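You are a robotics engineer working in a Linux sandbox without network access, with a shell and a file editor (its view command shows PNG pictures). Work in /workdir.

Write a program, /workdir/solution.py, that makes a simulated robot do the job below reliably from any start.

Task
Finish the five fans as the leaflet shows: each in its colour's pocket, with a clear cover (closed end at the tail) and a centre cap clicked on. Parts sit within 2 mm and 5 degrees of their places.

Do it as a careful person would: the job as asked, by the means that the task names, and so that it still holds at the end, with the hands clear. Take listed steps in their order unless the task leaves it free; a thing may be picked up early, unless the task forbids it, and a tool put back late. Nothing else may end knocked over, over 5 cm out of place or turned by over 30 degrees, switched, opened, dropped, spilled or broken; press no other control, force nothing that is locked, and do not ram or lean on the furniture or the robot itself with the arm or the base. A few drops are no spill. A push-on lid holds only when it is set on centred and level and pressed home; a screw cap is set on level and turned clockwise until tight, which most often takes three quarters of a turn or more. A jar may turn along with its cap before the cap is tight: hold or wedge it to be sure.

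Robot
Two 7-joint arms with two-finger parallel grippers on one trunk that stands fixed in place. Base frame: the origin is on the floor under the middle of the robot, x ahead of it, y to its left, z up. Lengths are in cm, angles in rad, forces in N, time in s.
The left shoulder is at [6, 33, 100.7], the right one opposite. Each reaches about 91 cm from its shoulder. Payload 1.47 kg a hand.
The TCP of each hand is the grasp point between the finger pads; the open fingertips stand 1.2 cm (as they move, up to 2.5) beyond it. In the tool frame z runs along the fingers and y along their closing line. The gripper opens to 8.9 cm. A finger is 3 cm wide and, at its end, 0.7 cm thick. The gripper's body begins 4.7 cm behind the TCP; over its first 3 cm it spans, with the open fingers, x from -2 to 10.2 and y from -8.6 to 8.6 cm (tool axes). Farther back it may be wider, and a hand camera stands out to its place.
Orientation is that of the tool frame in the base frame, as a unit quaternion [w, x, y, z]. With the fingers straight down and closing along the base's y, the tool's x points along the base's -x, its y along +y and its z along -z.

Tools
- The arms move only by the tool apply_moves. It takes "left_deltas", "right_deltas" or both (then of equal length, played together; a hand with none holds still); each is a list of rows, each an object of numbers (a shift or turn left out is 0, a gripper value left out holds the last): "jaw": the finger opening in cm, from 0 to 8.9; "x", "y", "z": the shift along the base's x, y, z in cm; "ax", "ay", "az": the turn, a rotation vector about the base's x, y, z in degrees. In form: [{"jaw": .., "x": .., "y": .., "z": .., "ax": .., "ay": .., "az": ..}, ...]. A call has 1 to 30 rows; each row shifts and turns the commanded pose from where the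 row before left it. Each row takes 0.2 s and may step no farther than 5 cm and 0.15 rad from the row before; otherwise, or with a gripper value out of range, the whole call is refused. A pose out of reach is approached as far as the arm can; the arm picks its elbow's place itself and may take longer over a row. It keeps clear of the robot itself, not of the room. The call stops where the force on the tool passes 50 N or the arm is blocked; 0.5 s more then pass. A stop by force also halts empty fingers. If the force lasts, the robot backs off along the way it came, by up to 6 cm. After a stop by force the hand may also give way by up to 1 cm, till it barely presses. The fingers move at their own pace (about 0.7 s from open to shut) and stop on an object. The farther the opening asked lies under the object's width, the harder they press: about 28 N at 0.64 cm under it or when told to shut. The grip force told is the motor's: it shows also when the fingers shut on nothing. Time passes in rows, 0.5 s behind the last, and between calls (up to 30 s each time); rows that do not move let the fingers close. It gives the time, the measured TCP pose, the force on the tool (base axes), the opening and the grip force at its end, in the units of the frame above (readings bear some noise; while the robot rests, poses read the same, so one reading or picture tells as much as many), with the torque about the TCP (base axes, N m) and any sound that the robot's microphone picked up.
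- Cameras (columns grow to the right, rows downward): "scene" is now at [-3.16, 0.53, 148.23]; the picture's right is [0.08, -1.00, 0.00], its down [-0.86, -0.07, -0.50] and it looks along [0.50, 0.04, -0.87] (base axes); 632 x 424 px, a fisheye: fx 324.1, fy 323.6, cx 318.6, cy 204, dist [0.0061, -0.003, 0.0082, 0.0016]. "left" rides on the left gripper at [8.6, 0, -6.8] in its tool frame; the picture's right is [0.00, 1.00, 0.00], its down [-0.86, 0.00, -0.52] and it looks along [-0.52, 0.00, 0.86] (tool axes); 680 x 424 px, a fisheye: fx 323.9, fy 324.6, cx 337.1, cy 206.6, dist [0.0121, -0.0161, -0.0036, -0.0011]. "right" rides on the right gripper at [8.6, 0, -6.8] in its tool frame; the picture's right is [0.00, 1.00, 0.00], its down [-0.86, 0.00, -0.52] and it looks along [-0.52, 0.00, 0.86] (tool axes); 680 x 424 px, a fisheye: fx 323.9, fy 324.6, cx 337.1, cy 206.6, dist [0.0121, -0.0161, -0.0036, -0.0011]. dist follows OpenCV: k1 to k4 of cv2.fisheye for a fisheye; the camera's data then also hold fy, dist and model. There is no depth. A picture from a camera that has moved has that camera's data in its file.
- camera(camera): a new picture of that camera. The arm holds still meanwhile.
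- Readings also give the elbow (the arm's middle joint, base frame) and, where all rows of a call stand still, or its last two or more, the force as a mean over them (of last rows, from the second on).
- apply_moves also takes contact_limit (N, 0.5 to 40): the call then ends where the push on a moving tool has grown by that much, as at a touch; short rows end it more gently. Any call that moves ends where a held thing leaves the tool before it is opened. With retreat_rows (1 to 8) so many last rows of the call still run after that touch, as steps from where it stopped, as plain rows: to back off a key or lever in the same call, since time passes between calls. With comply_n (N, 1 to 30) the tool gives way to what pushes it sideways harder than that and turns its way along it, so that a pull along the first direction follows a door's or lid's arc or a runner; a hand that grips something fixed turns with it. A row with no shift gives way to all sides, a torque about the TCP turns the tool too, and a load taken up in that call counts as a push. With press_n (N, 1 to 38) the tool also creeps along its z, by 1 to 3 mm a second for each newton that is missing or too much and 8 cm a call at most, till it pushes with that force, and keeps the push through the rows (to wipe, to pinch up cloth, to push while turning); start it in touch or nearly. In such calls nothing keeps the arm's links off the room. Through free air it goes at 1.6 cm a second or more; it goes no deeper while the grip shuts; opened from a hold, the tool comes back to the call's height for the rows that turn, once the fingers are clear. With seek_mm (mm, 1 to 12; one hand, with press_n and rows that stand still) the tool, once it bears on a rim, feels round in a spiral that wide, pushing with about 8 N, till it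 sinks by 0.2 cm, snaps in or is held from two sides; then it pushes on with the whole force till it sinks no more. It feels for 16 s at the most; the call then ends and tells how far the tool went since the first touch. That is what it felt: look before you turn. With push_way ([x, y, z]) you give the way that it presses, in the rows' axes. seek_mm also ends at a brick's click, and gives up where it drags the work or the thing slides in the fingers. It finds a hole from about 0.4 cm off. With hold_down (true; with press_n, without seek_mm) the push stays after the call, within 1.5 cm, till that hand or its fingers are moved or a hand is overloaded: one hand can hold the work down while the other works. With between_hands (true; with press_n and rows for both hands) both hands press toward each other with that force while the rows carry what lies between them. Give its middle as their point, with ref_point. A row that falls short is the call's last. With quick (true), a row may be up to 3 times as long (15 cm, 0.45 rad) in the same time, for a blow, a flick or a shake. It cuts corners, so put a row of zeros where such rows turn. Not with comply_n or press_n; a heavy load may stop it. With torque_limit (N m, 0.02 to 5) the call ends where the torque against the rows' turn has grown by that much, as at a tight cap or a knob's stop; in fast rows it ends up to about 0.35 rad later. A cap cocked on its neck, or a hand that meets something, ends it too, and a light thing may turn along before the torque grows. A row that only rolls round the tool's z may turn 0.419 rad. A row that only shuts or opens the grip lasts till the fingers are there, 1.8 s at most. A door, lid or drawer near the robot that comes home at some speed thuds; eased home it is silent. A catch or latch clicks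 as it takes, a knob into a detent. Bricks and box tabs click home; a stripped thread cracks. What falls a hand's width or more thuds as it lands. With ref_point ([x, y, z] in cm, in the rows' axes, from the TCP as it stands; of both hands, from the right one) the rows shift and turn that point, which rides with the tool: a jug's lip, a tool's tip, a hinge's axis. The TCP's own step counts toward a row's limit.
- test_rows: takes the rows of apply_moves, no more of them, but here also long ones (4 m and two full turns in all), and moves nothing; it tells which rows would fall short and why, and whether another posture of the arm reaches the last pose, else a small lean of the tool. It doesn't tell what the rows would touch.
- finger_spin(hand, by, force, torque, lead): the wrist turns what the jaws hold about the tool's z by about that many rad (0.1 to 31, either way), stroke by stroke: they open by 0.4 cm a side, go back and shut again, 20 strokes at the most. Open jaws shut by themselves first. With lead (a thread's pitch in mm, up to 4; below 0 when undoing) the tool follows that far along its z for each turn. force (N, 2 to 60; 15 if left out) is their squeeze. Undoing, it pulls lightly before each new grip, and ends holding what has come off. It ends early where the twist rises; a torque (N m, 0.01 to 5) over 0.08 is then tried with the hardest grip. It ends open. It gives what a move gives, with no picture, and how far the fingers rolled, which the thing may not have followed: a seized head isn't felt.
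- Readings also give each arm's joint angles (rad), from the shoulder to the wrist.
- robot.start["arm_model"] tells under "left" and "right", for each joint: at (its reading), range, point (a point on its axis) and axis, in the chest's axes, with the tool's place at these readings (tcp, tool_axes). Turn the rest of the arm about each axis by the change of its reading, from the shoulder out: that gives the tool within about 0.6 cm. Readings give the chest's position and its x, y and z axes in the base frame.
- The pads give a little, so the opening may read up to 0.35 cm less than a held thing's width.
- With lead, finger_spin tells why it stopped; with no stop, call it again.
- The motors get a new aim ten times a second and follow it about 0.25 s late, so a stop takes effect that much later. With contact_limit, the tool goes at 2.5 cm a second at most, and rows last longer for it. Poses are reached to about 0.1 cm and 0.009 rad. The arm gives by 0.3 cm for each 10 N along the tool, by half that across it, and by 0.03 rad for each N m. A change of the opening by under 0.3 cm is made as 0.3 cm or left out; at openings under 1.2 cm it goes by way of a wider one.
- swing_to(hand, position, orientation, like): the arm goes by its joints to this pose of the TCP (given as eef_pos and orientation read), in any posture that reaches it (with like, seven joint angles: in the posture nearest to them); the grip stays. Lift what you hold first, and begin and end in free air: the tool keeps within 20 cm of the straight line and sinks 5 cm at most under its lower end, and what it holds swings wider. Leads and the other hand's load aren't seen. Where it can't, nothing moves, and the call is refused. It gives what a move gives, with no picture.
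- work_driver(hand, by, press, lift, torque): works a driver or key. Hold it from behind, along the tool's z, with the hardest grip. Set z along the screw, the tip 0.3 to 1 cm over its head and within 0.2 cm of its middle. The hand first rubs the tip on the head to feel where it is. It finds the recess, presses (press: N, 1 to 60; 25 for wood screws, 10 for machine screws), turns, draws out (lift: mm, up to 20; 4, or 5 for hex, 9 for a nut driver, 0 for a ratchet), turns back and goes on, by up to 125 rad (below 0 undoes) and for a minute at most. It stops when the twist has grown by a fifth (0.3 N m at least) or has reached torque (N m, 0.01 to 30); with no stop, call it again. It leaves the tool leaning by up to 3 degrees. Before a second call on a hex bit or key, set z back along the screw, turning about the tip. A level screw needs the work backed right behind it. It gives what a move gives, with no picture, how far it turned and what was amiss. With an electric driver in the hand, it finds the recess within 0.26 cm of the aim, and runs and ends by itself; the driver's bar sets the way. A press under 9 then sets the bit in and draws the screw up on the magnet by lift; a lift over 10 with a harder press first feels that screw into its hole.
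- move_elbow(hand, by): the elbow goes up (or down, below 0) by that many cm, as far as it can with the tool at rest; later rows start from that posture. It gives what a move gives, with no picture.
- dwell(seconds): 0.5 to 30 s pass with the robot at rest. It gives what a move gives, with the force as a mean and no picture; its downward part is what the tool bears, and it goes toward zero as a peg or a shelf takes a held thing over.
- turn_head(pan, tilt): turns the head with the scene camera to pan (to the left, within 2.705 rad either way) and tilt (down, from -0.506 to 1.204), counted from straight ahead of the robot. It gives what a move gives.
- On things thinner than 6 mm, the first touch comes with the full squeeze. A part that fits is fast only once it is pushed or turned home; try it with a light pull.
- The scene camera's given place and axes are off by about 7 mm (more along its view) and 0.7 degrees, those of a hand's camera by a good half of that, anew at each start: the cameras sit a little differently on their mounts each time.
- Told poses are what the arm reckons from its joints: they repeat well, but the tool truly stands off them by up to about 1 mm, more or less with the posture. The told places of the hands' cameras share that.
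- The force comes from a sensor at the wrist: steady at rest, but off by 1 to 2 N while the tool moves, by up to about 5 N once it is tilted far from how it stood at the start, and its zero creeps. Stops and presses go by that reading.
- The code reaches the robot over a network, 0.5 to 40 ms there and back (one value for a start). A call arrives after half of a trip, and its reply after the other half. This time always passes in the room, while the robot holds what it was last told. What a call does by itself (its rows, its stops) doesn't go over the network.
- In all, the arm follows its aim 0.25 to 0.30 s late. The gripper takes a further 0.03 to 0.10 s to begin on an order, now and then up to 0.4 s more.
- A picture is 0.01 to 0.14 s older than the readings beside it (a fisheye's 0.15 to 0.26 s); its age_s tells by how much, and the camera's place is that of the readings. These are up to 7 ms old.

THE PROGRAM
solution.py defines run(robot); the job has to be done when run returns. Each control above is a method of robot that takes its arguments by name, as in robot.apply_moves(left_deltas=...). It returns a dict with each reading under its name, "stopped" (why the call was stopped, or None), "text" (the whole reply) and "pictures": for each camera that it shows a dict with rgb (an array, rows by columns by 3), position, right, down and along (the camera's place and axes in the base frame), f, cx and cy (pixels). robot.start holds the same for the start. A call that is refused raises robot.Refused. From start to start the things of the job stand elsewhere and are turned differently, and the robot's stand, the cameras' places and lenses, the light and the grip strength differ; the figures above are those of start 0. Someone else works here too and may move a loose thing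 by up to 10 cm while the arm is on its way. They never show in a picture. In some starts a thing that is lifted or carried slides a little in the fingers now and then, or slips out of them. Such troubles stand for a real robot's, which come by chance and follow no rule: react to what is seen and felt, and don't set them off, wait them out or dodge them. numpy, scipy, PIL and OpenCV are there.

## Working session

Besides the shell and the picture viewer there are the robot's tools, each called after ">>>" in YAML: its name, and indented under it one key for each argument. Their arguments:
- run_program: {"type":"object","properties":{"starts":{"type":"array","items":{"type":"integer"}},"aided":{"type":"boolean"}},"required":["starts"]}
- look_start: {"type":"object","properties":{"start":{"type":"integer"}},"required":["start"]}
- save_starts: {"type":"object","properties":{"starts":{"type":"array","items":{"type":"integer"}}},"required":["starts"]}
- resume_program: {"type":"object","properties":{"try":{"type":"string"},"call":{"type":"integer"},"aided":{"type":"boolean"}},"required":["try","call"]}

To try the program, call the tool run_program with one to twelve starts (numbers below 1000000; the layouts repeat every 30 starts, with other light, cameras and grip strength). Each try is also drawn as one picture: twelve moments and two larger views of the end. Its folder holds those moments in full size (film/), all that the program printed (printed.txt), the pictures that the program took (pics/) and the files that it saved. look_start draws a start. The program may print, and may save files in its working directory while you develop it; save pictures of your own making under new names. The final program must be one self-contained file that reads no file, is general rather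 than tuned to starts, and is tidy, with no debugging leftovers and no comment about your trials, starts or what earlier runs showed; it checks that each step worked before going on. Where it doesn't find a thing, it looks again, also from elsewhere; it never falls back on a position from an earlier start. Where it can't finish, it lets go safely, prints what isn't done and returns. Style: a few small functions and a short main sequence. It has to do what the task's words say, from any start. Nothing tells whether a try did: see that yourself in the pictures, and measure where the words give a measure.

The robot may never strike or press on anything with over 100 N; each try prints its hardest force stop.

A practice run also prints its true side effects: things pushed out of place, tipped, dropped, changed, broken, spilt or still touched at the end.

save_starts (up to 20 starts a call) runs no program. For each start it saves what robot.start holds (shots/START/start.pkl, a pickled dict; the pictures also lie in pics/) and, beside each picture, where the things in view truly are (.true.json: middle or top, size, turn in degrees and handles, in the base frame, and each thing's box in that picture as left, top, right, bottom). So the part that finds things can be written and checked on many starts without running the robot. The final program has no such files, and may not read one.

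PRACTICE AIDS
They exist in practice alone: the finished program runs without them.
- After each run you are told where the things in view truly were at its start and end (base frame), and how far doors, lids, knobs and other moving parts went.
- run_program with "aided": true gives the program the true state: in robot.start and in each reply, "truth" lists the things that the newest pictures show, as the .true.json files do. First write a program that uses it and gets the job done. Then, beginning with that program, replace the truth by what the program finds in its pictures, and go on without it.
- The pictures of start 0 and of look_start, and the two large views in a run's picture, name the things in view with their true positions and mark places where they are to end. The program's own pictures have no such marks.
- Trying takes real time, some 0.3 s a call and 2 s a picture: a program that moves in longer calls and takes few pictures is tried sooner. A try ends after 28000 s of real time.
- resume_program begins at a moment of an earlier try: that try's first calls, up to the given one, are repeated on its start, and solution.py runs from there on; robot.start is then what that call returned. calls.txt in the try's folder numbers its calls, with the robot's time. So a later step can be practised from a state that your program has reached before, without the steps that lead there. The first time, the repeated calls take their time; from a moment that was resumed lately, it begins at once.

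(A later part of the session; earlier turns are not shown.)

>>> run_program:
  starts: [120,121,122,123,124,125,126,127,128,129,130,131]
  aided: false

```text
start 120: the program ran to its end; ended at 809 s after 586 calls; force stops 0; side effects: none; picture: runs/033_start120/film.png
truly, at the start (base frame, cm): unfinished fan middle [72.3, 42.5, 77.4], turned 78.0 degrees; unfinished fan middle [51.7, 32.7, 77.4], turned -90.0 degrees; unfinished fan middle [74.1, 33.6, 77.4], turned -90.0 degrees; unfinished fan middle [52.1, 43.6, 77.4], turned -81.0 degrees; unfinished fan middle [65.2, 54.7, 77.4], turned -79.0 degrees; handle cover middle [49.3, -23.1, 75.0], turned 3.0 degrees; centre cap middle [34.9, -29.6, 74.4], turned 51.0 degrees; handle cover middle [55.3, -23.1, 75.0], turned -2.0 degrees; centre cap middle [49.0, -41.1, 74.4], turned -68.0 degrees; handle cover middle [61.3, -23.1, 75.0], turned 1.0 degrees; centre cap middle [58.5, -40.3, 74.4], turned -146.0 degrees; handle cover middle [67.3, -23.1, 75.0], turned -4.0 degrees; centre cap middle [68.6, -38.3, 74.4], turned 66.0 degrees; handle cover middle [74.0, -24.2, 75.0], turned 169.0 degrees; centre cap middle [89.1, -30.0, 74.4], turned -25.0 degrees; flat parts tray middle [61.3, -25.2, 74.4], turned -90.0 degrees
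truly, at the end (base frame, cm): unfinished fan middle [58.7, 22.0, 78.4], turned -91.0 degrees; unfinished fan middle [58.7, 14.5, 78.4], turned -90.0 degrees; unfinished fan middle [58.7, 7.0, 78.4], turned -89.0 degrees; unfinished fan middle [58.7, -0.5, 78.4], turned -90.0 degrees; unfinished fan middle [58.7, -8.0, 78.4], turned -90.0 degrees; handle cover middle [55.9, 22.0, 78.1], turned -91.0 degrees; centre cap middle [63.4, 21.9, 81.7], turned 53.0 degrees; handle cover middle [55.9, 14.5, 78.1], turned -90.0 degrees; handle cover middle [55.9, 7.0, 78.1], turned -89.0 degrees; centre cap middle [63.4, 7.1, 81.7], turned -141.0 degrees; handle cover middle [55.9, -0.5, 78.1], turned -90.0 degrees; centre cap middle [63.4, -0.5, 81.7], turned 66.0 degrees; handle cover middle [55.9, -8.0, 78.1], turned -90.0 degrees; centre cap middle [63.4, -8.0, 81.7], turned 4.0 degrees; push button middle [49.8, 71.0, 74.4], turned -90.0 degrees; guard badge middle [56.3, 71.0, 74.5], turned -90.0 degrees

start 121: the program ran to its end; ended at 851 s after 621 calls; force stops 0; side effects: none; picture: runs/033_start121/film.png
truly, at the start (base frame, cm): unfinished fan middle [84.7, 42.5, 77.4], turned -7.0 degrees; unfinished fan middle [52.9, 36.9, 77.4], turned -99.0 degrees; unfinished fan middle [71.2, 40.6, 77.4], turned -101.0 degrees; unfinished fan middle [56.2, 50.1, 77.4], turned -96.0 degrees; unfinished fan middle [71.6, 58.8, 77.4], turned -89.0 degrees; handle cover middle [35.5, -11.3, 74.6], turned -138.0 degrees; centre cap middle [39.8, -23.3, 74.4], turned -34.0 degrees; handle cover middle [62.7, -19.3, 75.0], turned 0.0 degrees; centre cap middle [52.8, -35.9, 74.4], turned -135.0 degrees; handle cover middle [68.7, -19.1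, 75.0], turned 3.0 degrees; centre cap middle [69.2, -31.6, 74.4], turned 20.0 degrees; handle cover middle [74.6, -18.9, 75.0], turned -2.0 degrees; centre cap middle [75.0, -26.9, 74.8], turned -88.0 degrees; handle cover middle [80.6, -18.7, 75.0], turned 4.0 degrees; centre cap middle [80.9, -26.7, 74.8], turned -88.0 degrees; flat parts tray middle [68.7, -21.2, 74.4], turned -88.0 degrees
truly, at the end (base frame, cm): unfinished fan middle [58.7, 27.0, 78.4], turned -90.0 degrees; unfinished fan middle [58.6, 19.5, 78.4], turned -90.0 degrees; unfinished fan middle [58.6, 12.0, 78.4], turned -90.0 degrees; unfinished fan middle [58.7, 4.5, 78.4], turned -90.0 degrees; unfinished fan middle [58.7, -3.0, 78.4], turned -90.0 degrees; handle cover middle [55.9, 27.0, 78.1], turned -90.0 degrees; centre cap middle [63.4, 27.0, 81.7], turned -31.0 degrees; handle cover middle [55.9, 19.5, 78.1], turned -90.0 degrees; centre cap middle [63.3, 19.5, 81.7], turned -90.0 degrees; handle cover middle [55.9, 12.0, 78.1], turned -90.0 degrees; handle cover middle [55.9, 4.5, 78.1], turned -90.0 degrees; centre cap middle [63.4, 4.5, 81.7], turned -53.0 degrees; handle cover middle [55.9, -3.0, 78.1], turned -90.0 degrees; centre cap middle [63.4, -3.0, 81.7], turned -73.0 degrees; push button middle [49.8, 76.0, 74.4], turned -90.0 degrees; guard badge middle [56.3, 76.0, 74.5], turned -90.0 degrees
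Setback: the fingers did not close on the cover.

start 122: the program ran to its end; ended at 764 s after 573 calls; force stops 0; side effects: none; picture: runs/033_start122/film.png
truly, at the start (base frame, cm): unfinished fan middle [75.9, 33.5, 77.4], turned -109.0 degrees; unfinished fan middle [40.5, 21.2, 77.4], turned -93.0 degrees; unfinished fan middle [65.0, 22.9, 77.4], turned -88.0 degrees; unfinished fan middle [42.7, 35.5, 77.4], turned -74.0 degrees; unfinished fan middle [61.7, 43.5, 77.4], turned -81.0 degrees; handle cover middle [32.3, -29.7, 74.6], turned -149.0 degrees; centre cap middle [37.0, -42.2, 74.4], turned 169.0 degrees; handle cover middle [55.3, -33.1, 75.0], turned -2.0 degrees; centre cap middle [43.6, -47.8, 74.4], turned 67.0 degrees; handle cover middle [61.3, -33.1, 75.0], turned 1.0 degrees; centre cap middle [61.3, -41.2, 74.8], turned -90.0 degrees; handle cover middle [67.3, -33.1, 75.0], turned -4.0 degrees; centre cap middle [67.3, -41.2, 74.8], turned -90.0 degrees; handle cover middle [73.3, -33.1, 75.0], turned 2.0 degrees; centre cap middle [82.6, -34.6, 74.4], turned -28.0 degrees; flat parts tray middle [61.3, -35.2, 74.4], turned -90.0 degrees
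truly, at the end (base frame, cm): unfinished fan middle [58.7, 12.0, 78.4], turned -90.0 degrees; unfinished fan middle [58.7, 4.5, 78.4], turned -89.0 degrees; unfinished fan middle [58.7, -3.0, 78.4], turned -89.0 degrees; unfinished fan middle [58.6, -10.5, 78.4], turned -90.0 degrees; unfinished fan middle [58.7, -18.0, 78.4], turned -90.0 degrees; handle cover middle [55.9, 12.0, 78.1], turned -90.0 degrees; centre cap middle [63.4, 12.0, 81.7], turned -136.0 degrees; handle cover middle [55.9, 4.5, 78.1], turned -89.0 degrees; centre cap middle [63.4, 4.6, 81.7], turned 88.0 degrees; handle cover middle [55.9, -3.0, 78.1], turned -89.0 degrees; centre cap middle [63.4, -2.9, 81.7], turned -39.0 degrees; handle cover middle [55.8, -10.5, 78.1], turned -90.0 degrees; centre cap middle [63.3, -10.5, 81.7], turned -50.0 degrees; handle cover middle [55.9, -18.0, 78.1], turned -90.0 degrees; centre cap middle [63.4, -18.0, 81.7], turned -18.0 degrees; guard badge middle [56.3, 61.0, 74.5], turned -90.0 degrees
Setback: the cap is not where it should be.

start 123: the program ran to its end; ended at 877 s after 643 calls; force stops 0; side effects: none; picture: runs/033_start123/film.png
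truly, at the start (base frame, cm): unfinished fan middle [83.0, 38.9, 77.4], turned 98.0 degrees; unfinished fan middle [57.3, 27.8, 77.4], turned -92.0 degrees; unfinished fan middle [77.9, 27.4, 77.4], turned -92.0 degrees; unfinished fan middle [65.7, 38.0, 77.4], turned -65.0 degrees; unfinished fan middle [56.6, 52.5, 77.4], turned 78.0 degrees; handle cover middle [54.3, -28.1, 75.0], turned 3.0 degrees; centre cap middle [54.3, -36.2, 74.8], turned -90.0 degrees; handle cover middle [60.3, -28.1, 75.0], turned -2.0 degrees; centre cap middle [52.4, -42.7, 74.4], turned -11.0 degrees; handle cover middle [66.3, -28.1, 75.0], turned 1.0 degrees; centre cap middle [74.2, -43.8, 74.4], turned -16.0 degrees; handle cover middle [72.3, -28.1, 75.0], turned -4.0 degrees; centre cap middle [73.9, -36.2, 74.8], turned 111.0 degrees; handle cover middle [87.0, -27.5, 74.6], turned -6.0 degrees; centre cap middle [84.9, -41.2, 74.4], turned -23.0 degrees; flat parts tray middle [66.3, -30.2, 74.4], turned -90.0 degrees
truly, at the end (base frame, cm): unfinished fan middle [63.7, 17.0, 78.4], turned -89.0 degrees; unfinished fan middle [63.7, 9.5, 78.4], turned -90.0 degrees; unfinished fan middle [63.6, 2.0, 78.4], turned -90.0 degrees; unfinished fan middle [63.7, -5.5, 78.4], turned -89.0 degrees; unfinished fan middle [63.7, -13.0, 78.4], turned -90.0 degrees; handle cover middle [60.9, 17.0, 78.1], turned -89.0 degrees; centre cap middle [68.4, 9.5, 81.7], turned -26.0 degrees; handle cover middle [60.9, 9.5, 78.1], turned -90.0 degrees; centre cap middle [68.4, 17.1, 81.7], turned -91.0 degrees; handle cover middle [60.9, 2.0, 78.1], turned -90.0 degrees; centre cap middle [68.4, -5.4, 81.7], turned -16.0 degrees; handle cover middle [60.9, -5.5, 78.1], turned -89.0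 degrees; centre cap middle [68.3, 2.1, 81.7], turned 164.0 degrees; handle cover middle [60.9, -13.0, 78.1], turned -90.0 degrees; centre cap middle [68.4, -13.0, 81.7], turned -4.0 degrees; guard badge middle [61.3, 66.0, 74.5], turned -90.0 degrees
Setback: the part slipped out of the fingers.
Setback: the cover is not where it should be.

start 124: the program ran to its end; ended at 1073 s after 772 calls; force stops 1, the hardest at 50 N; side effects: none; picture: runs/033_start124/film.png
truly, at the start (base frame, cm): unfinished fan middle [78.9, 44.3, 77.4], turned 38.0 degrees; unfinished fan middle [45.1, 24.5, 77.4], turned -67.0 degrees; unfinished fan middle [72.7, 27.8, 77.4], turned -95.0 degrees; unfinished fan middle [53.9, 38.2, 77.4], turned -95.0 degrees; unfinished fan middle [56.6, 46.6, 77.4], turned -87.0 degrees; handle cover middle [37.0, -15.9, 74.6], turned -43.0 degrees; centre cap middle [40.6, -35.3, 74.4], turned -62.0 degrees; handle cover middle [55.3, -28.1, 75.0], turned -2.0 degrees; centre cap middle [52.9, -36.4, 74.8], turned -145.0 degrees; handle cover middle [61.3, -28.1, 75.0], turned 1.0 degrees; centre cap middle [53.6, -43.5, 74.4], turned 72.0 degrees; handle cover middle [67.3, -28.1, 75.0], turned -4.0 degrees; centre cap middle [58.7, -49.7, 74.4], turned -38.0 degrees; handle cover middle [73.3, -28.1, 75.0], turned 2.0 degrees; centre cap middle [75.7, -45.3, 74.4], turned -100.0 degrees; flat parts tray middle [61.3, -30.2, 74.4], turned -90.0 degrees
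truly, at the end (base frame, cm): unfinished fan middle [58.7, 17.0, 78.4], turned -90.0 degrees; unfinished fan middle [58.7, 9.5, 78.4], turned -90.0 degrees; unfinished fan middle [58.7, 2.0, 78.4], turned -90.0 degrees; unfinished fan middle [58.7, -5.6, 78.4], turned -90.0 degrees; unfinished fan middle [58.7, -13.0, 78.4], turned -90.0 degrees; handle cover middle [55.9, 17.0, 78.1], turned -90.0 degrees; centre cap middle [63.4, 16.9, 81.7], turned -23.0 degrees; handle cover middle [55.9, 9.5, 78.1], turned -90.0 degrees; centre cap middle [63.4, 9.5, 81.7], turned -65.0 degrees; handle cover middle [55.9, 2.0, 78.1], turned -89.0 degrees; centre cap middle [63.4, 2.1, 81.7], turned 81.0 degrees; handle cover middle [55.9, -5.6, 78.1], turned -90.0 degrees; centre cap middle [63.4, -5.6, 81.7], turned -165.0 degrees; handle cover middle [55.9, -13.0, 78.1], turned -90.0 degrees; centre cap middle [63.4, -13.0, 81.7], turned -105.0 degrees; guard badge middle [56.3, 66.0, 74.5], turned -90.0 degrees
Setback: the fan is not where it should be.
Setback: the part slipped out of the fingers.
Setback: the part slipped out of the fingers.
Setback: the part slipped out of the fingers.
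Setback: the part slipped out of the fingers.
Setback: the part slipped out of the fingers.

start 125: the program ran to its end; ended at 1580 s after 1187 calls; force stops 2, the hardest at 50 N; side effects: none; picture: runs/033_start125/film.png
truly, at the start (base frame, cm): unfinished fan middle [78.0, 39.8, 77.4], turned -91.0 degrees; unfinished fan middle [52.8, 32.8, 77.4], turned -92.0 degrees; unfinished fan middle [76.6, 32.1, 77.4], turned -92.0 degrees; unfinished fan middle [53.7, 42.7, 77.4], turned -105.0 degrees; unfinished fan middle [82.3, 53.8, 77.4], turned -69.0 degrees; handle cover middle [48.1, -22.2, 75.0], turned 5.0 degrees; centre cap middle [55.8, -43.5, 74.4], turned -8.0 degrees; handle cover middle [54.1, -22.0, 75.0], turned 0.0 degrees; centre cap middle [47.9, -36.9, 74.4], turned 173.0 degrees; handle cover middle [60.1, -21.8, 75.0], turned 3.0 degrees; centre cap middle [55.7, -38.6, 74.4], turned 131.0 degrees; handle cover middle [66.1, -21.6, 75.0], turned -2.0 degrees; centre cap middle [66.0, -37.5, 74.4], turned -13.0 degrees; handle cover middle [72.1, -21.4, 75.0], turned 4.0 degrees; centre cap middle [74.8, -40.3, 74.4], turned 50.0 degrees; flat parts tray middle [60.2, -23.9, 74.4], turned -88.0 degrees
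truly, at the end (base frame, cm): unfinished fan middle [63.7, 22.0, 78.4], turned -90.0 degrees; unfinished fan middle [63.7, 14.5, 78.4], turned -89.0 degrees; unfinished fan middle [63.7, 7.0, 78.4], turned -89.0 degrees; unfinished fan middle [63.7, -0.5, 78.4], turned -90.0 degrees; unfinished fan middle [63.7, -8.0, 78.4], turned -90.0 degrees; handle cover middle [60.9, 22.0, 78.1], turned -90.0 degrees; centre cap middle [68.4, 7.1, 81.7], turned 30.0 degrees; handle cover middle [60.9, 14.5, 78.1], turned -89.0 degrees; handle cover middle [60.9, 7.0, 78.1], turned -89.0 degrees; centre cap middle [68.4, 14.5, 81.7], turned 167.0 degrees; handle cover middle [60.9, -0.5, 78.1], turned -90.0 degrees; centre cap middle [68.4, -0.5, 81.7], turned -22.0 degrees; handle cover middle [60.9, -8.0, 78.1], turned -89.0 degrees; centre cap middle [68.4, -8.0, 81.7], turned 49.0 degrees; push button middle [54.8, 71.0, 74.4], turned -90.0 degrees; guard badge middle [61.3, 71.0, 74.5], turned -90.0 degrees
Setback: the fingers did not close on the cap.
Setback: the fingers did not close on the cap.
Setback: the fingers did not close on the cap.
Setback: the fingers did not close on the cap.
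Setback: the fingers did not close on the cap.
Setback: the fingers did not close on the cap.
Setback: the fingers did not close on the cap.
Setback: the fingers did not close on the cap.
Setback: the fingers did not close on the cap.
Setback: the fingers did not close on the cap.
Setback: the fingers did not close on the cap.
Setback: the fingers did not close on the cap.
Setback: the fingers did not close on the cap.
Setback: the fingers did not close on the cap.
Setback: the fingers did not close on the cap.
Setback: the fingers did not close on the cap.
Setback: the cap did not click.
Setback: the fingers did not close on the cap.

start 126: the program ran to its end; ended at 831 s after 610 calls; force stops 0; side effects: none; picture: runs/033_start126/film.png
truly, at the start (base frame, cm): unfinished fan middle [88.1, 30.4, 77.4], turned 89.0 degrees; unfinished fan middle [58.9, 22.9, 77.4], turned -88.0 degrees; unfinished fan middle [75.6, 21.1, 77.4], turned -95.0 degrees; unfinished fan middle [57.3, 33.7, 77.4], turned -96.0 degrees; unfinished fan middle [78.2, 42.2, 77.4], turned 44.0 degrees; handle cover middle [53.6, -32.1, 75.0], turned 5.0 degrees; centre cap middle [53.8, -40.2, 74.8], turned -88.0 degrees; handle cover middle [59.5, -32.0, 75.0], turned 0.0 degrees; centre cap middle [59.4, -44.6, 74.4], turned -8.0 degrees; handle cover middle [65.5, -31.8, 75.0], turned 3.0 degrees; centre cap middle [63.5, -49.0, 74.4], turned 108.0 degrees; handle cover middle [71.5, -31.6, 75.0], turned -2.0 degrees; centre cap middle [71.4, -50.0, 74.4], turned 160.0 degrees; handle cover middle [92.4, -39.4, 74.6], turned 105.0 degrees; centre cap middle [77.8, -39.5, 74.8], turned -88.0 degrees; flat parts tray middle [65.6, -33.9, 74.4], turned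 -88.0 degrees
truly, at the end (base frame, cm): unfinished fan middle [68.7, 12.0, 78.4], turned -90.0 degrees; unfinished fan middle [68.7, 4.5, 78.4], turned -89.0 degrees; unfinished fan middle [68.7, -3.0, 78.4], turned -90.0 degrees; unfinished fan middle [68.7, -10.5, 78.4], turned -90.0 degrees; unfinished fan middle [68.7, -18.0, 78.4], turned -90.0 degrees; handle cover middle [65.9, 12.0, 78.1], turned -90.0 degrees; handle cover middle [65.9, 4.5, 78.1], turned -89.0 degrees; handle cover middle [65.9, -3.0, 78.1], turned -90.0 degrees; handle cover middle [65.9, -10.5, 78.1], turned -90.0 degrees; centre cap middle [73.4, -10.5, 81.7], turned 165.0 degrees; handle cover middle [65.9, -18.0, 78.1], turned -90.0 degrees; centre cap middle [73.4, -18.0, 81.7], turned -47.0 degrees; rechargeable cell middle [61.4, 71.5, 75.8], turned 180.0 degrees; guard badge middle [66.3, 61.0, 74.5], turned -90.0 degrees; cell rest middle [63.8, 71.5, 74.9], turned -90.0 degrees; flat parts tray middle [65.6, -33.9, 74.4], turned -88.0 degrees

start 127: the program ran to its end; ended at 992 s after 733 calls; force stops 0; side effects: none; picture: runs/033_start127/film.png
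truly, at the start (base frame, cm): unfinished fan middle [92.4, 38.4, 77.4], turned -149.0 degrees; unfinished fan middle [55.4, 27.4, 77.4], turned -87.0 degrees; unfinished fan middle [76.2, 31.1, 77.4], turned -84.0 degrees; unfinished fan middle [55.4, 36.9, 77.4], turned -86.0 degrees; unfinished fan middle [59.2, 47.5, 77.4], turned 62.0 degrees; handle cover middle [54.3, -28.1, 75.0], turned 3.0 degrees; centre cap middle [54.3, -36.2, 74.8], turned -90.0 degrees; handle cover middle [60.3, -28.1, 75.0], turned -2.0 degrees; centre cap middle [47.4, -32.5, 74.4], turned 111.0 degrees; handle cover middle [66.3, -28.1, 75.0], turned 1.0 degrees; centre cap middle [66.3, -36.2, 74.8], turned -90.0 degrees; handle cover middle [72.3, -28.1, 75.0], turned -4.0 degrees; centre cap middle [58.8, -47.7, 74.4], turned -68.0 degrees; handle cover middle [90.1, -31.4, 74.6], turned -126.0 degrees; centre cap middle [79.8, -47.3, 74.4], turned 16.0 degrees
truly, at the end (base frame, cm): unfinished fan middle [63.7, 17.0, 78.4], turned -90.0 degrees; unfinished fan middle [63.7, 9.5, 78.4], turned -90.0 degrees; unfinished fan middle [63.7, 2.0, 78.4], turned -89.0 degrees; unfinished fan middle [63.7, -5.5, 78.4], turned -89.0 degrees; unfinished fan middle [63.7, -13.0, 78.4], turned -90.0 degrees; handle cover middle [60.9, 17.0, 78.1], turned -90.0 degrees; handle cover middle [60.9, 9.5, 78.1], turned -90.0 degrees; centre cap middle [68.4, 17.0, 81.7], turned 136.0 degrees; handle cover middle [60.9, 2.0, 78.1], turned -89.0 degrees; centre cap middle [68.4, -5.4, 81.7], turned -51.0 degrees; handle cover middle [60.9, -5.5, 78.1], turned -89.0 degrees; centre cap middle [68.4, 2.1, 81.7], turned -48.0 degrees; handle cover middle [60.9, -13.0, 78.1], turned -89.0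 degrees; centre cap middle [68.4, -13.0, 81.7], turned 26.0 degrees; push button middle [54.8, 66.0, 74.4], turned -90.0 degrees; guard badge middle [61.3, 66.0, 74.5], turned -90.0 degrees
Setback: the fan is not where it should be.
Setback: the part slipped out of the fingers.
Setback: the part slipped out of the fingers.
Setback: the fan is not where it should be.
Setback: the part slipped out of the fingers.
Setback: the part slipped out of the fingers.

start 128: the program ran to its end; ended at 2701 s after 1914 calls; force stops 0; side effects: none; picture: runs/033_start128/film.png
truly, at the start (base frame, cm): unfinished fan middle [70.2, 26.3, 77.4], turned -91.0 degrees; unfinished fan middle [40.8, 13.7, 77.4], turned -60.0 degrees; unfinished fan middle [68.0, 17.9, 77.4], turned -93.0 degrees; unfinished fan middle [42.5, 31.4, 77.4], turned -114.0 degrees; unfinished fan middle [62.7, 37.6, 77.4], turned -127.0 degrees; handle cover middle [49.3, -38.1, 75.0], turned 3.0 degrees; centre cap middle [38.6, -52.3, 74.4], turned -177.0 degrees; handle cover middle [55.3, -38.1, 75.0], turned -2.0 degrees; centre cap middle [55.3, -46.2, 74.8], turned -90.0 degrees; handle cover middle [61.3, -38.1, 75.0], turned 1.0 degrees; centre cap middle [60.4, -47.2, 74.8], turned 131.0 degrees; handle cover middle [67.3, -38.1, 75.0], turned -4.0 degrees; centre cap middle [65.8, -46.5, 74.8], turned 109.0 degrees; handle cover middle [84.0, -36.2, 74.6], turned -71.0 degrees; centre cap middle [74.9, -40.2, 74.8], turned -70.0 degrees; flat parts tray middle [61.3, -40.2, 74.4], turned -90.0 degrees
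truly, at the end (base frame, cm): 
Setback: the part slipped out of the fingers.
Setback: the fan is not where it should be.
Setback: the part slipped out of the fingers.
Setback: the part slipped out of the fingers.
Setback: the part slipped out of the fingers.
Setback: no cap is to be seen.
Setback: no cap is to be seen.
Setback: the cap is not where it should be.
Setback: no cap is to be seen.
Setback: no cap is to be seen.
Setback: no cap is to be seen.
Setback: no cap is to be seen.
Setback: no cap is to be seen.
Setback: no cap is to be seen.
Setback: no cap is to be seen.
Setback: no cap is to be seen.
Not finished: 0 fans, 0 covers, 1 caps are not in place.

start 129: the program ran to its end; ended at 856 s after 643 calls; force stops 0; side effects: none; picture: runs/033_start129/film.png
truly, at the start (base frame, cm): unfinished fan middle [82.6, 37.4, 77.4], turned -95.0 degrees; unfinished fan middle [47.3, 25.7, 77.4], turned -86.0 degrees; unfinished fan middle [76.9, 27.8, 77.4], turned -92.0 degrees; unfinished fan middle [62.3, 37.5, 77.4], turned -104.0 degrees; unfinished fan middle [76.1, 48.7, 77.4], turned -114.0 degrees; handle cover middle [51.2, -27.7, 75.0], turned 6.0 degrees; centre cap middle [39.5, -34.3, 74.4], turned 126.0 degrees; handle cover middle [57.1, -27.4, 75.0], turned 1.0 degrees; centre cap middle [54.4, -36.2, 74.8], turned -55.0 degrees; handle cover middle [63.1, -27.1, 75.0], turned 4.0 degrees; centre cap middle [65.7, -49.5, 74.4], turned 131.0 degrees; handle cover middle [69.1, -26.8, 75.0], turned -1.0 degrees; centre cap middle [75.0, -43.1, 74.4], turned -167.0 degrees; handle cover middle [75.1, -26.5, 75.0], turned 5.0 degrees; centre cap middle [74.1, -49.6, 74.4], turned -103.0 degrees; flat parts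 tray middle [63.2, -29.2, 74.4], turned -87.0 degrees
truly, at the end (base frame, cm): unfinished fan middle [63.7, 17.0, 78.4], turned -90.0 degrees; unfinished fan middle [63.7, 9.5, 78.4], turned -89.0 degrees; unfinished fan middle [63.7, 2.0, 78.4], turned -90.0 degrees; unfinished fan middle [63.6, -5.5, 78.4], turned -90.0 degrees; unfinished fan middle [63.7, -13.0, 78.4], turned -90.0 degrees; handle cover middle [60.9, 17.0, 78.1], turned -90.0 degrees; centre cap middle [68.4, 17.0, 81.7], turned -175.0 degrees; handle cover middle [60.9, 9.5, 78.1], turned -89.0 degrees; handle cover middle [60.9, 2.0, 78.1], turned -90.0 degrees; centre cap middle [68.4, 2.1, 81.7], turned 151.0 degrees; handle cover middle [60.8, -5.5, 78.1], turned -90.0 degrees; centre cap middle [68.4, -13.0, 81.7], turned -168.0 degrees; handle cover middle [60.9, -13.0, 78.1], turned -90.0 degrees; centre cap middle [68.3, -5.5, 81.7], turned -93.0 degrees; push button middle [54.8, 66.0, 74.4], turned -90.0 degrees; guard badge middle [61.3, 66.0, 74.5], turned -90.0 degrees
Setback: the part slipped out of the fingers.
Setback: the part slipped out of the fingers.
Setback: the part slipped out of the fingers.
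Setback: the part slipped out of the fingers.

start 130: the program ran to its end; ended at 853 s after 604 calls; force stops 0; side effects: none; picture: runs/033_start130/film.png
truly, at the start (base frame, cm): unfinished fan middle [91.0, 38.1, 77.4], turned 172.0 degrees; unfinished fan middle [59.1, 22.8, 77.4], turned -94.0 degrees; unfinished fan middle [81.5, 24.4, 77.4], turned -103.0 degrees; unfinished fan middle [57.3, 31.1, 77.4], turned -101.0 degrees; unfinished fan middle [64.9, 44.9, 77.4], turned -117.0 degrees; handle cover middle [54.3, -33.1, 75.0], turned 3.0 degrees; centre cap middle [41.9, -37.5, 74.4], turned -76.0 degrees; handle cover middle [60.3, -33.1, 75.0], turned -2.0 degrees; centre cap middle [58.6, -49.3, 74.4], turned -36.0 degrees; handle cover middle [66.3, -33.1, 75.0], turned 1.0 degrees; centre cap middle [69.5, -42.7, 74.8], turned 53.0 degrees; handle cover middle [72.3, -33.1, 75.0], turned -4.0 degrees; centre cap middle [65.4, -51.1, 74.4], turned 101.0 degrees; handle cover middle [78.3, -33.1, 75.0], turned 2.0 degrees; centre cap middle [83.3, -45.1, 74.4], turned -145.0 degrees; flat parts tray middle [66.3, -35.2, 74.4], turned -90.0 degrees
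truly, at the end (base frame, cm): unfinished fan middle [63.6, 12.0, 78.4], turned -89.0 degrees; unfinished fan middle [63.7, 4.5, 78.4], turned -90.0 degrees; unfinished fan middle [63.6, -3.0, 78.4], turned -90.0 degrees; unfinished fan middle [63.7, -10.5, 78.4], turned -90.0 degrees; unfinished fan middle [63.7, -18.0, 78.4], turned -90.0 degrees; handle cover middle [60.8, 12.0, 78.1], turned -89.0 degrees; centre cap middle [68.3, 12.1, 81.7], turned -44.0 degrees; handle cover middle [60.9, 4.5, 78.1], turned -90.0 degrees; handle cover middle [60.8, -3.0, 78.1], turned -90.0 degrees; centre cap middle [68.4, -10.5, 81.7], turned 132.0 degrees; handle cover middle [60.9, -10.5, 78.1], turned -90.0 degrees; centre cap middle [68.3, -3.0, 81.7], turned 107.0 degrees; handle cover middle [60.9, -18.0, 78.1], turned -90.0 degrees; centre cap middle [68.4, -18.0, 81.7], turned -132.0 degrees; guard badge middle [61.3, 61.0, 74.5], turned -90.0 degrees; rechargeable cell middle [56.3, 71.5, 75.8], turned 180.0 degrees
Setback: the cover is not where it should be.

start 131: the program ran to its end; ended at 890 s after 657 calls; force stops 0; side effects: none; picture: runs/033_start131/film.png
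truly, at the start (base frame, cm): unfinished fan middle [83.4, 38.2, 77.4], turned 101.0 degrees; unfinished fan middle [50.1, 27.6, 77.4], turned -91.0 degrees; unfinished fan middle [76.4, 28.5, 77.4], turned -96.0 degrees; unfinished fan middle [56.1, 35.8, 77.4], turned -91.0 degrees; unfinished fan middle [54.8, 50.9, 77.4], turned 176.0 degrees; handle cover middle [56.7, -27.9, 75.0], turned 2.0 degrees; centre cap middle [52.1, -43.7, 74.4], turned -6.0 degrees; handle cover middle [62.7, -28.0, 75.0], turned -3.0 degrees; centre cap middle [74.7, -46.2, 74.4], turned -69.0 degrees; handle cover middle [68.7, -28.1, 75.0], turned 0.0 degrees; centre cap middle [68.6, -36.2, 74.8], turned -91.0 degrees; handle cover middle [74.7, -28.2, 75.0], turned -5.0 degrees; centre cap middle [73.3, -37.4, 74.8], turned 15.0 degrees; handle cover middle [80.7, -28.3, 75.0], turned 1.0 degrees
truly, at the end (base frame, cm): unfinished fan middle [63.7, 17.0, 78.4], turned -90.0 degrees; unfinished fan middle [63.7, 9.5, 78.4], turned -90.0 degrees; unfinished fan middle [63.7, 2.0, 78.4], turned -90.0 degrees; unfinished fan middle [63.7, -5.5, 78.4], turned -90.0 degrees; unfinished fan middle [63.7, -13.0, 78.4], turned -90.0 degrees; handle cover middle [60.9, 17.0, 78.1], turned -90.0 degrees; handle cover middle [60.9, 9.5, 78.1], turned -90.0 degrees; centre cap middle [68.4, -5.5, 81.7], turned -70.0 degrees; handle cover middle [60.9, 2.0, 78.1], turned -90.0 degrees; handle cover middle [60.9, -5.5, 78.1], turned -90.0 degrees; handle cover middle [60.9, -13.0, 78.1], turned -90.0 degrees; centre cap middle [68.4, -13.0, 81.7], turned -8.0 degrees; push button middle [54.8, 66.0, 74.4], turned -90.0 degrees; guard badge middle [61.3, 66.0, 74.5], turned -90.0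 degrees; rechargeable cell middle [56.4, 76.5, 75.8], turned 180.0 degrees; cell rest middle [58.8, 76.5, 74.9], turned -90.0 degrees
Setback: the part slipped out of the fingers.
Setback: the fan is not where it should be.
Setback: the part slipped out of the fingers.
```

View /workdir/runs/033_start128/film.png

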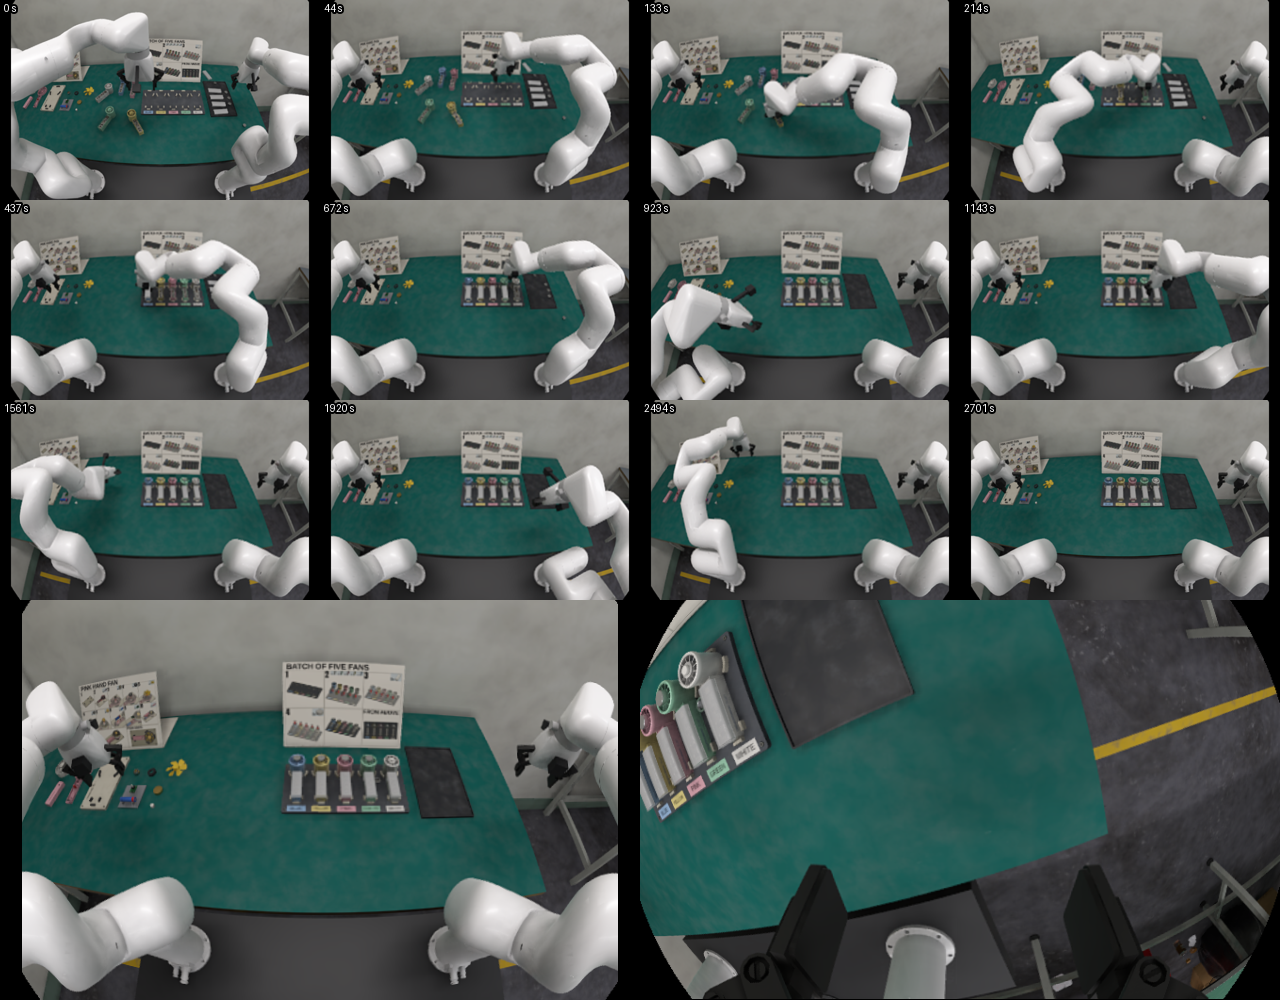

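View /workdir/runs/033_start125/film.png

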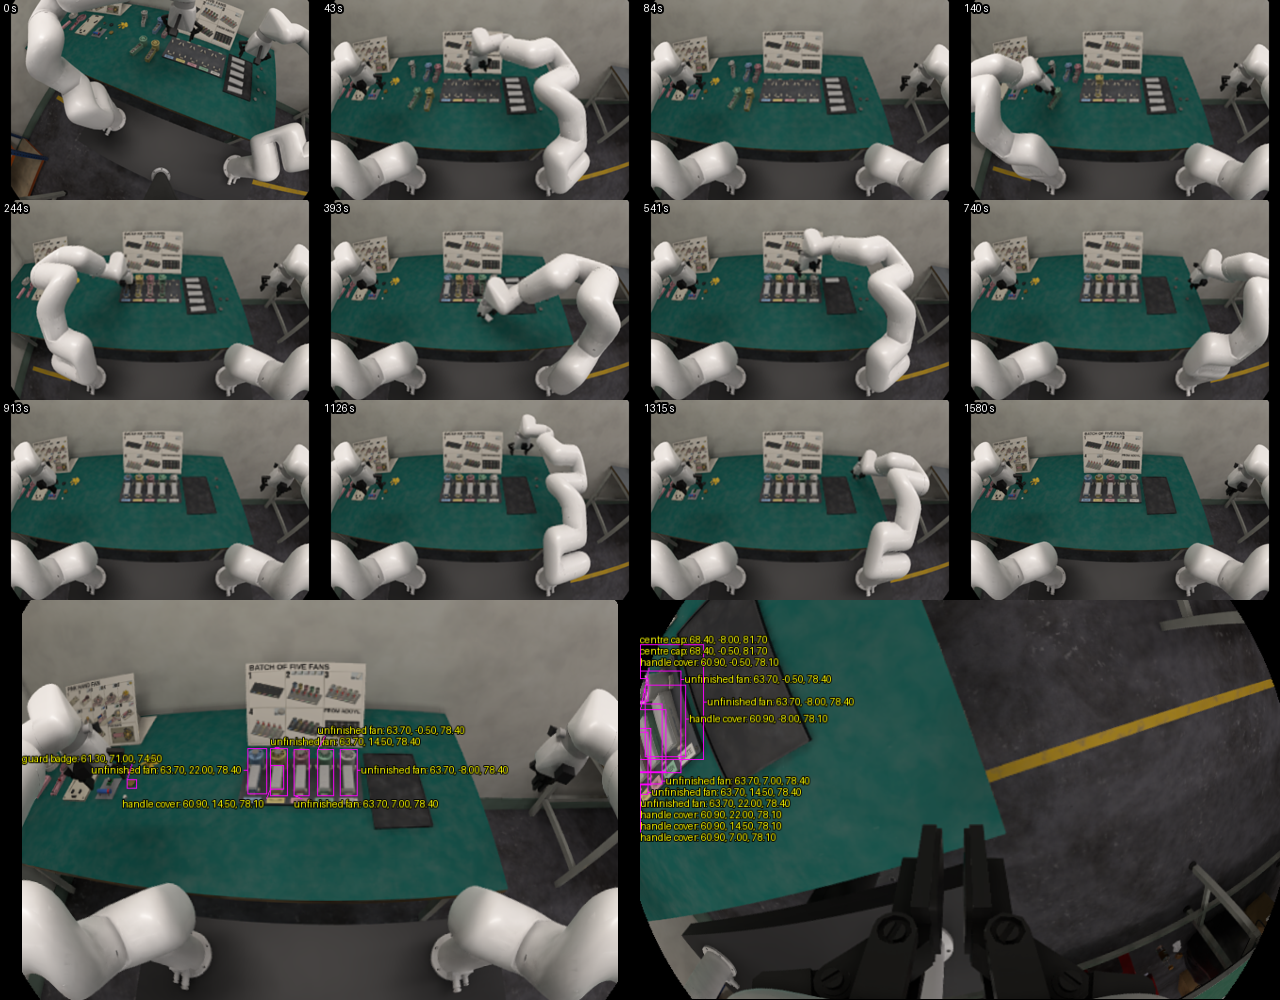

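```bash
cd /workdir; ls runs/033_start125 runs/033_start125/film; ls runs/033_start125/pics | head; head -20 runs/033_start125/calls.txt | cut -c1-250; cat dev/rv.py
```

```text
runs/033_start125:
calls.txt
film
film.png
pics
printed.txt
solution.py

runs/033_start125/film:
00_0s.png
01_43s.png
02_84s.png
03_140s.png
04_244s.png
05_393s.png
06_541s.png
07_740s.png
08_913s.png
09_1126s.png
10_1315s.png
11_1580s.png
000_left.json
000_left.png
000_right.json
000_right.png
000_scene.json
000_scene.png
007_scene.json
007_scene.png
010_left.json
010_left.png
1 3.5 s swing_to
2 4.7 s apply_moves
3 8.1 s swing_to
4 9.4 s turn_head
5 10.4 s dwell
6 10.4 s camera
7 12.9 s swing_to
8 13.9 s dwell
9 14.0 s camera
10 16.0 s swing_to
11 17.0 s dwell
12 17.0 s camera
13 18.8 s swing_to
14 19.8 s dwell
15 19.9 s camera
16 21.8 s swing_to
17 22.8 s dwell
18 22.8 s camera
19 24.0 s swing_to
20 25.9 s swing_to
# load the views of a run: V[call] = View
import sys,pickle,json,glob,os
exec(open('/workdir/solution.py').read()); _S['log']=sys.stdout
from PIL import Image
def load(run):
    D=pickle.load(open(f'/workdir/runs/{run}/dbg.pkl','rb')); V={}; TR={}
    fs=sorted(f for f in glob.glob(f'/workdir/runs/{run}/pics/*.png') if 'scene' not in f and not os.path.basename(f).startswith('000_')); fs.sort(key=lambda f:int(os.path.basename(f).split('_')[0]))
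    fs=fs[-len(D['views']):]
    class L(dict):
        def __missing__(s,c):
            f,(call,name,mount,tool,jaw,truth)=idx[c]
            p=json.load(open(f[:-4]+'.json')); p['rgb']=np.array(Image.open(f).convert('RGB')); v=View(p,mount,tool,jaw); v.tool=tool; v.truth=truth; v.file=f; v.fix=D.get('fix',{}).get(c,np.eye(4)); s[c]=v; return v
    idx={r[0]:(f,r) for f,r in zip(fs,D['views'])}
    V=L(); V.calls=list(idx); return V,D['fits']
def draw(v,things=(),scale=1):
    im=cv2.resize(np.uint8(v.rgb)[...,::-1].copy(),None,fx=scale,fy=scale,interpolation=cv2.INTER_CUBIC)
    for k,T in things:
        for p in v.project(apply(T,k.edges(v.eye(T))[:,0])): cv2.circle(im,np.int32(np.round((p+.5)*scale-.5)).tolist(),1,(0,0,255),-1)
    return im
def mont(ims,path,cols=2):
    while len(ims)%cols: ims=ims+[ims[0]*0]
    cv2.imwrite(path,np.vstack([np.hstack(ims[i:i+cols]) for i in range(0,len(ims),cols)]))
```

```bash
cd /workdir; awk '$2>640 && $2<900' runs/033_start125/calls.txt | cut -c1-150 | paste - - - - | head -70; ls runs/033_start125/pics/*.png | wc -l; ls runs/033_start128/pics/*.png | wc -l; cat runs/033_start125/pics/010_left.json; ls runs/033_start125/pics/ | grep png | sort -n | tr '\n' ' '
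```

```text
443 640.5 s apply_moves	444 642.3 s apply_moves	445 644.3 s apply_moves	446 645.9 s swing_to
447 647.0 s apply_moves	448 648.0 s dwell	449 648.1 s camera	450 650.0 s swing_to
451 651.0 s dwell	452 651.0 s camera	453 653.3 s swing_to	454 654.3 s dwell
455 654.3 s camera	456 658.2 s swing_to	457 659.5 s apply_moves	458 660.6 s dwell
459 660.6 s camera	460 662.8 s apply_moves	461 663.8 s dwell	462 663.8 s camera
463 664.8 s apply_moves	464 666.5 s apply_moves	465 667.4 s apply_moves	466 669.2 s apply_moves
467 670.6 s swing_to	468 671.8 s apply_moves	469 672.8 s dwell	470 672.9 s camera
471 674.5 s swing_to	472 675.6 s dwell	473 675.6 s camera	474 677.2 s swing_to
475 678.2 s dwell	476 678.2 s camera	477 682.9 s swing_to	478 684.0 s apply_moves
479 685.0 s dwell	480 685.1 s camera	481 687.3 s apply_moves	482 688.3 s dwell
483 688.3 s camera	484 689.1 s apply_moves	485 690.8 s apply_moves	486 691.8 s swing_to
487 692.5 s swing_to	488 694.0 s swing_to	489 695.8 s swing_to	490 697.4 s swing_to
491 699.0 s swing_to	492 701.1 s swing_to	493 702.6 s swing_to	494 703.6 s dwell
495 703.7 s camera	496 704.8 s apply_moves	497 705.9 s apply_moves	498 708.5 s apply_moves
499 710.3 s apply_moves	500 711.7 s apply_moves	501 713.4 s apply_moves	502 714.6 s apply_moves
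503 715.4 s apply_moves	504 718.4 s apply_moves	505 720.1 s apply_moves	506 721.9 s apply_moves
507 722.9 s apply_moves	508 724.4 s swing_to	509 725.2 s swing_to	510 727.5 s swing_to
511 729.0 s swing_to	512 731.0 s apply_moves	513 732.0 s dwell	514 732.0 s camera
515 734.2 s apply_moves	516 735.2 s dwell	517 735.3 s camera	518 736.1 s apply_moves
519 737.7 s apply_moves	520 738.7 s apply_moves	521 740.4 s apply_moves	522 742.1 s swing_to
523 743.6 s apply_moves	524 744.7 s dwell	525 744.7 s camera	526 746.6 s swing_to
527 747.6 s dwell	528 747.6 s camera	529 749.2 s swing_to	530 750.2 s dwell
531 750.2 s camera	532 753.1 s swing_to	533 754.3 s apply_moves	534 755.3 s dwell
535 755.3 s camera	536 757.3 s apply_moves	537 758.4 s dwell	538 758.4 s camera
539 759.2 s apply_moves	540 760.3 s apply_moves	541 761.3 s apply_moves	542 763.1 s apply_moves
543 764.7 s swing_to	544 766.1 s apply_moves	545 767.1 s dwell	546 767.1 s camera
547 769.0 s swing_to	548 770.0 s dwell	549 770.1 s camera	550 772.3 s swing_to
551 773.3 s dwell	552 773.3 s camera	553 777.1 s swing_to	554 778.3 s apply_moves
555 779.3 s dwell	556 779.3 s camera	557 781.5 s apply_moves	558 782.5 s dwell
559 782.6 s camera	560 783.4 s apply_moves	561 784.5 s apply_moves	562 785.5 s apply_moves
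563 787.3 s apply_moves	564 789.6 s swing_to	565 791.5 s apply_moves	566 792.6 s dwell
567 792.6 s camera	568 794.3 s swing_to	569 795.3 s dwell	570 795.4 s camera
571 796.9 s swing_to	572 797.9 s dwell	573 798.0 s camera	574 801.5 s swing_to
575 802.6 s apply_moves	576 803.7 s dwell	577 803.7 s camera	578 805.7 s apply_moves
579 806.7 s dwell	580 806.8 s camera	581 807.6 s apply_moves	582 809.3 s apply_moves
583 811.1 s apply_moves	584 812.9 s apply_moves	585 814.4 s swing_to	586 815.8 s apply_moves
587 816.8 s dwell	588 816.8 s camera	589 818.6 s swing_to	590 819.6 s dwell
591 819.6 s camera	592 821.8 s swing_to	593 822.8 s dwell	594 822.9 s camera
595 827.2 s swing_to	596 828.4 s apply_moves	597 829.4 s dwell	598 829.4 s camera
599 831.4 s apply_moves	600 832.4 s dwell	601 832.4 s camera	602 833.2 s apply_moves
603 835.0 s apply_moves	604 835.9 s swing_to	605 836.6 s swing_to	606 838.0 s swing_to
607 840.5 s swing_to	608 842.4 s swing_to	609 844.6 s swing_to	610 846.0 s swing_to
611 847.0 s dwell	612 847.0 s camera	613 848.8 s apply_moves	614 850.0 s apply_moves
615 852.7 s apply_moves	616 854.5 s apply_moves	617 855.9 s apply_moves	618 856.9 s apply_moves
619 858.4 s swing_to	620 859.6 s swing_to	621 861.0 s swing_to	622 862.4 s apply_moves
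623 863.4 s dwell	624 863.4 s camera	625 865.6 s apply_moves	626 866.6 s dwell
627 866.6 s camera	628 867.4 s apply_moves	629 868.4 s apply_moves	630 869.4 s apply_moves
631 871.1 s apply_moves	632 873.6 s swing_to	633 874.7 s swing_to	634 876.0 s apply_moves
635 877.0 s dwell	636 877.1 s camera	637 879.5 s swing_to	638 880.6 s dwell
639 880.6 s camera	640 881.9 s swing_to	641 882.9 s dwell	642 883.0 s camera
643 887.2 s swing_to	644 888.4 s apply_moves	645 889.4 s dwell	646 889.5 s camera
647 891.6 s apply_moves	648 892.7 s dwell	649 892.7 s camera	650 893.6 s apply_moves
651 895.4 s apply_moves	652 896.5 s apply_moves	653 898.3 s apply_moves	
251
506
{"position": [64.17, 11.85, 102.96], "right": [-0.3391, -0.9407, -0.0002], "down": [-0.9353, 0.3371, 0.1075], "along": [-0.1011, 0.0367, -0.9942], "f": 323.9, "cx": 337.1, "cy": 206.6, "fy": 324.6, "dist": [0.0121, -0.0161, -0.0036, -0.0011], "model": "fisheye", "age_s": 0.246}000_left.png 000_right.png 000_scene.png 007_scene.png 010_left.png 014_left.png 017_left.png 021_left.png 026_left.png 029_left.png 036_right.png 039_right.png 043_right.png 046_right.png 050_right.png 053_right.png 058_right.png 062_right.png 065_right.png 069_right.png 072_right.png 076_right.png 081_left.png 085_left.png 088_left.png 092_left.png 095_left.png 099_left.png 104_left.png 108_left.png 116_left.png 123_left.png 129_left.png 132_left.png 146_left.png 154_left.png 160_left.png 164_left.png 175_left.png 183_left.png 188_left.png 192_left.png 199_left.png 206_left.png 211_left.png 215_left.png 230_left.png 238_left.png 245_right.png 249_right.png 255_left.png 258_left.png 269_left.png 288_right.png 291_right.png 295_right.png 298_right.png 310_right.png 329_right.png 332_right.png 337_right.png 340_right.png 351_right.png 378_right.png 381_right.png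 385_right.png 388_right.png 399_right.png 416_right.png 419_right.png 423_right.png 426_right.png 436_right.png 451_left.png 454_left.png 467_left.png 484_right.png 487_right.png 495_right.png 498_right.png 501_right.png 505_right.png 508_right.png 517_right.png 520_right.png 523_right.png 527_right.png 530_right.png 543_right.png 562_right.png 565_right.png 574_right.png 577_right.png 580_right.png 584_right.png 587_right.png 595_right.png 598_right.png 601_right.png 605_right.png 609_right.png 617_right.png 620_right.png 623_right.png 627_right.png 630_right.png 638_right.png 641_right.png 645_right.png 649_right.png 652_right.png 663_right.png 675_right.png 679_right.png 688_right.png 691_right.png 694_right.png 698_right.png 701_right.png 709_right.png 712_right.png 715_right.png 722_left.png 725_left.png 728_left.png 731_left.png 734_left.png 737_left.png 740_left.png 743_left.png 746_left.png 749_left.png 752_left.png 755_left.png 760_right.png 763_right.png 766_right.png 769_right.png 772_right.png 775_right.png 779_right.png 782_right.png 790_right.png 793_right.png 796_right.png 801_right.png 804_right.png 812_right.png 815_right.png 818_right.png 822_right.png 825_right.png 833_right.png 836_right.png 839_right.png 843_left.png 847_left.png 850_left.png 853_left.png 856_left.png 859_left.png 863_left.png 866_left.png 869_left.png 872_left.png 875_left.png 878_left.png 882_right.png 885_right.png 888_right.png 891_right.png 895_right.png 898_right.png 902_right.png 905_right.png 913_right.png 916_right.png 919_right.png 923_right.png 926_right.png 934_right.png 937_right.png 940_right.png 945_right.png 948_right.png 956_right.png 959_right.png 962_right.png 966_right.png 969_right.png 979_right.png 997_right.png 1000_right.png 1008_right.png 1011_right.png 1014_right.png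 1018_right.png 1021_right.png 1029_right.png 1032_right.png 1035_right.png 1039_right.png 1043_right.png 1053_right.png 1073_right.png 1076_right.png 1079_right.png 1083_left.png 1086_left.png 1089_left.png 1092_left.png 1095_left.png 1099_left.png 1103_left.png 1106_left.png 1109_left.png 1112_left.png 1115_left.png 1118_left.png 1122_right.png 1125_right.png 1128_right.png 1131_right.png 1134_right.png 1137_right.png 1141_right.png 1144_right.png 1152_right.png 1156_right.png 1159_right.png 1164_left.png 1167_left.png 1170_left.png 1173_left.png 1176_left.png 1179_left.png 1182_left.png 1185_left.png 1188_left.png 1191_left.png 1194_left.png 1197_left.png 1201_right.png 1204_right.png 1207_right.png 1210_right.png 1213_right.png 1216_right.png 1221_right.png 1224_right.png 1235_right.png 
```

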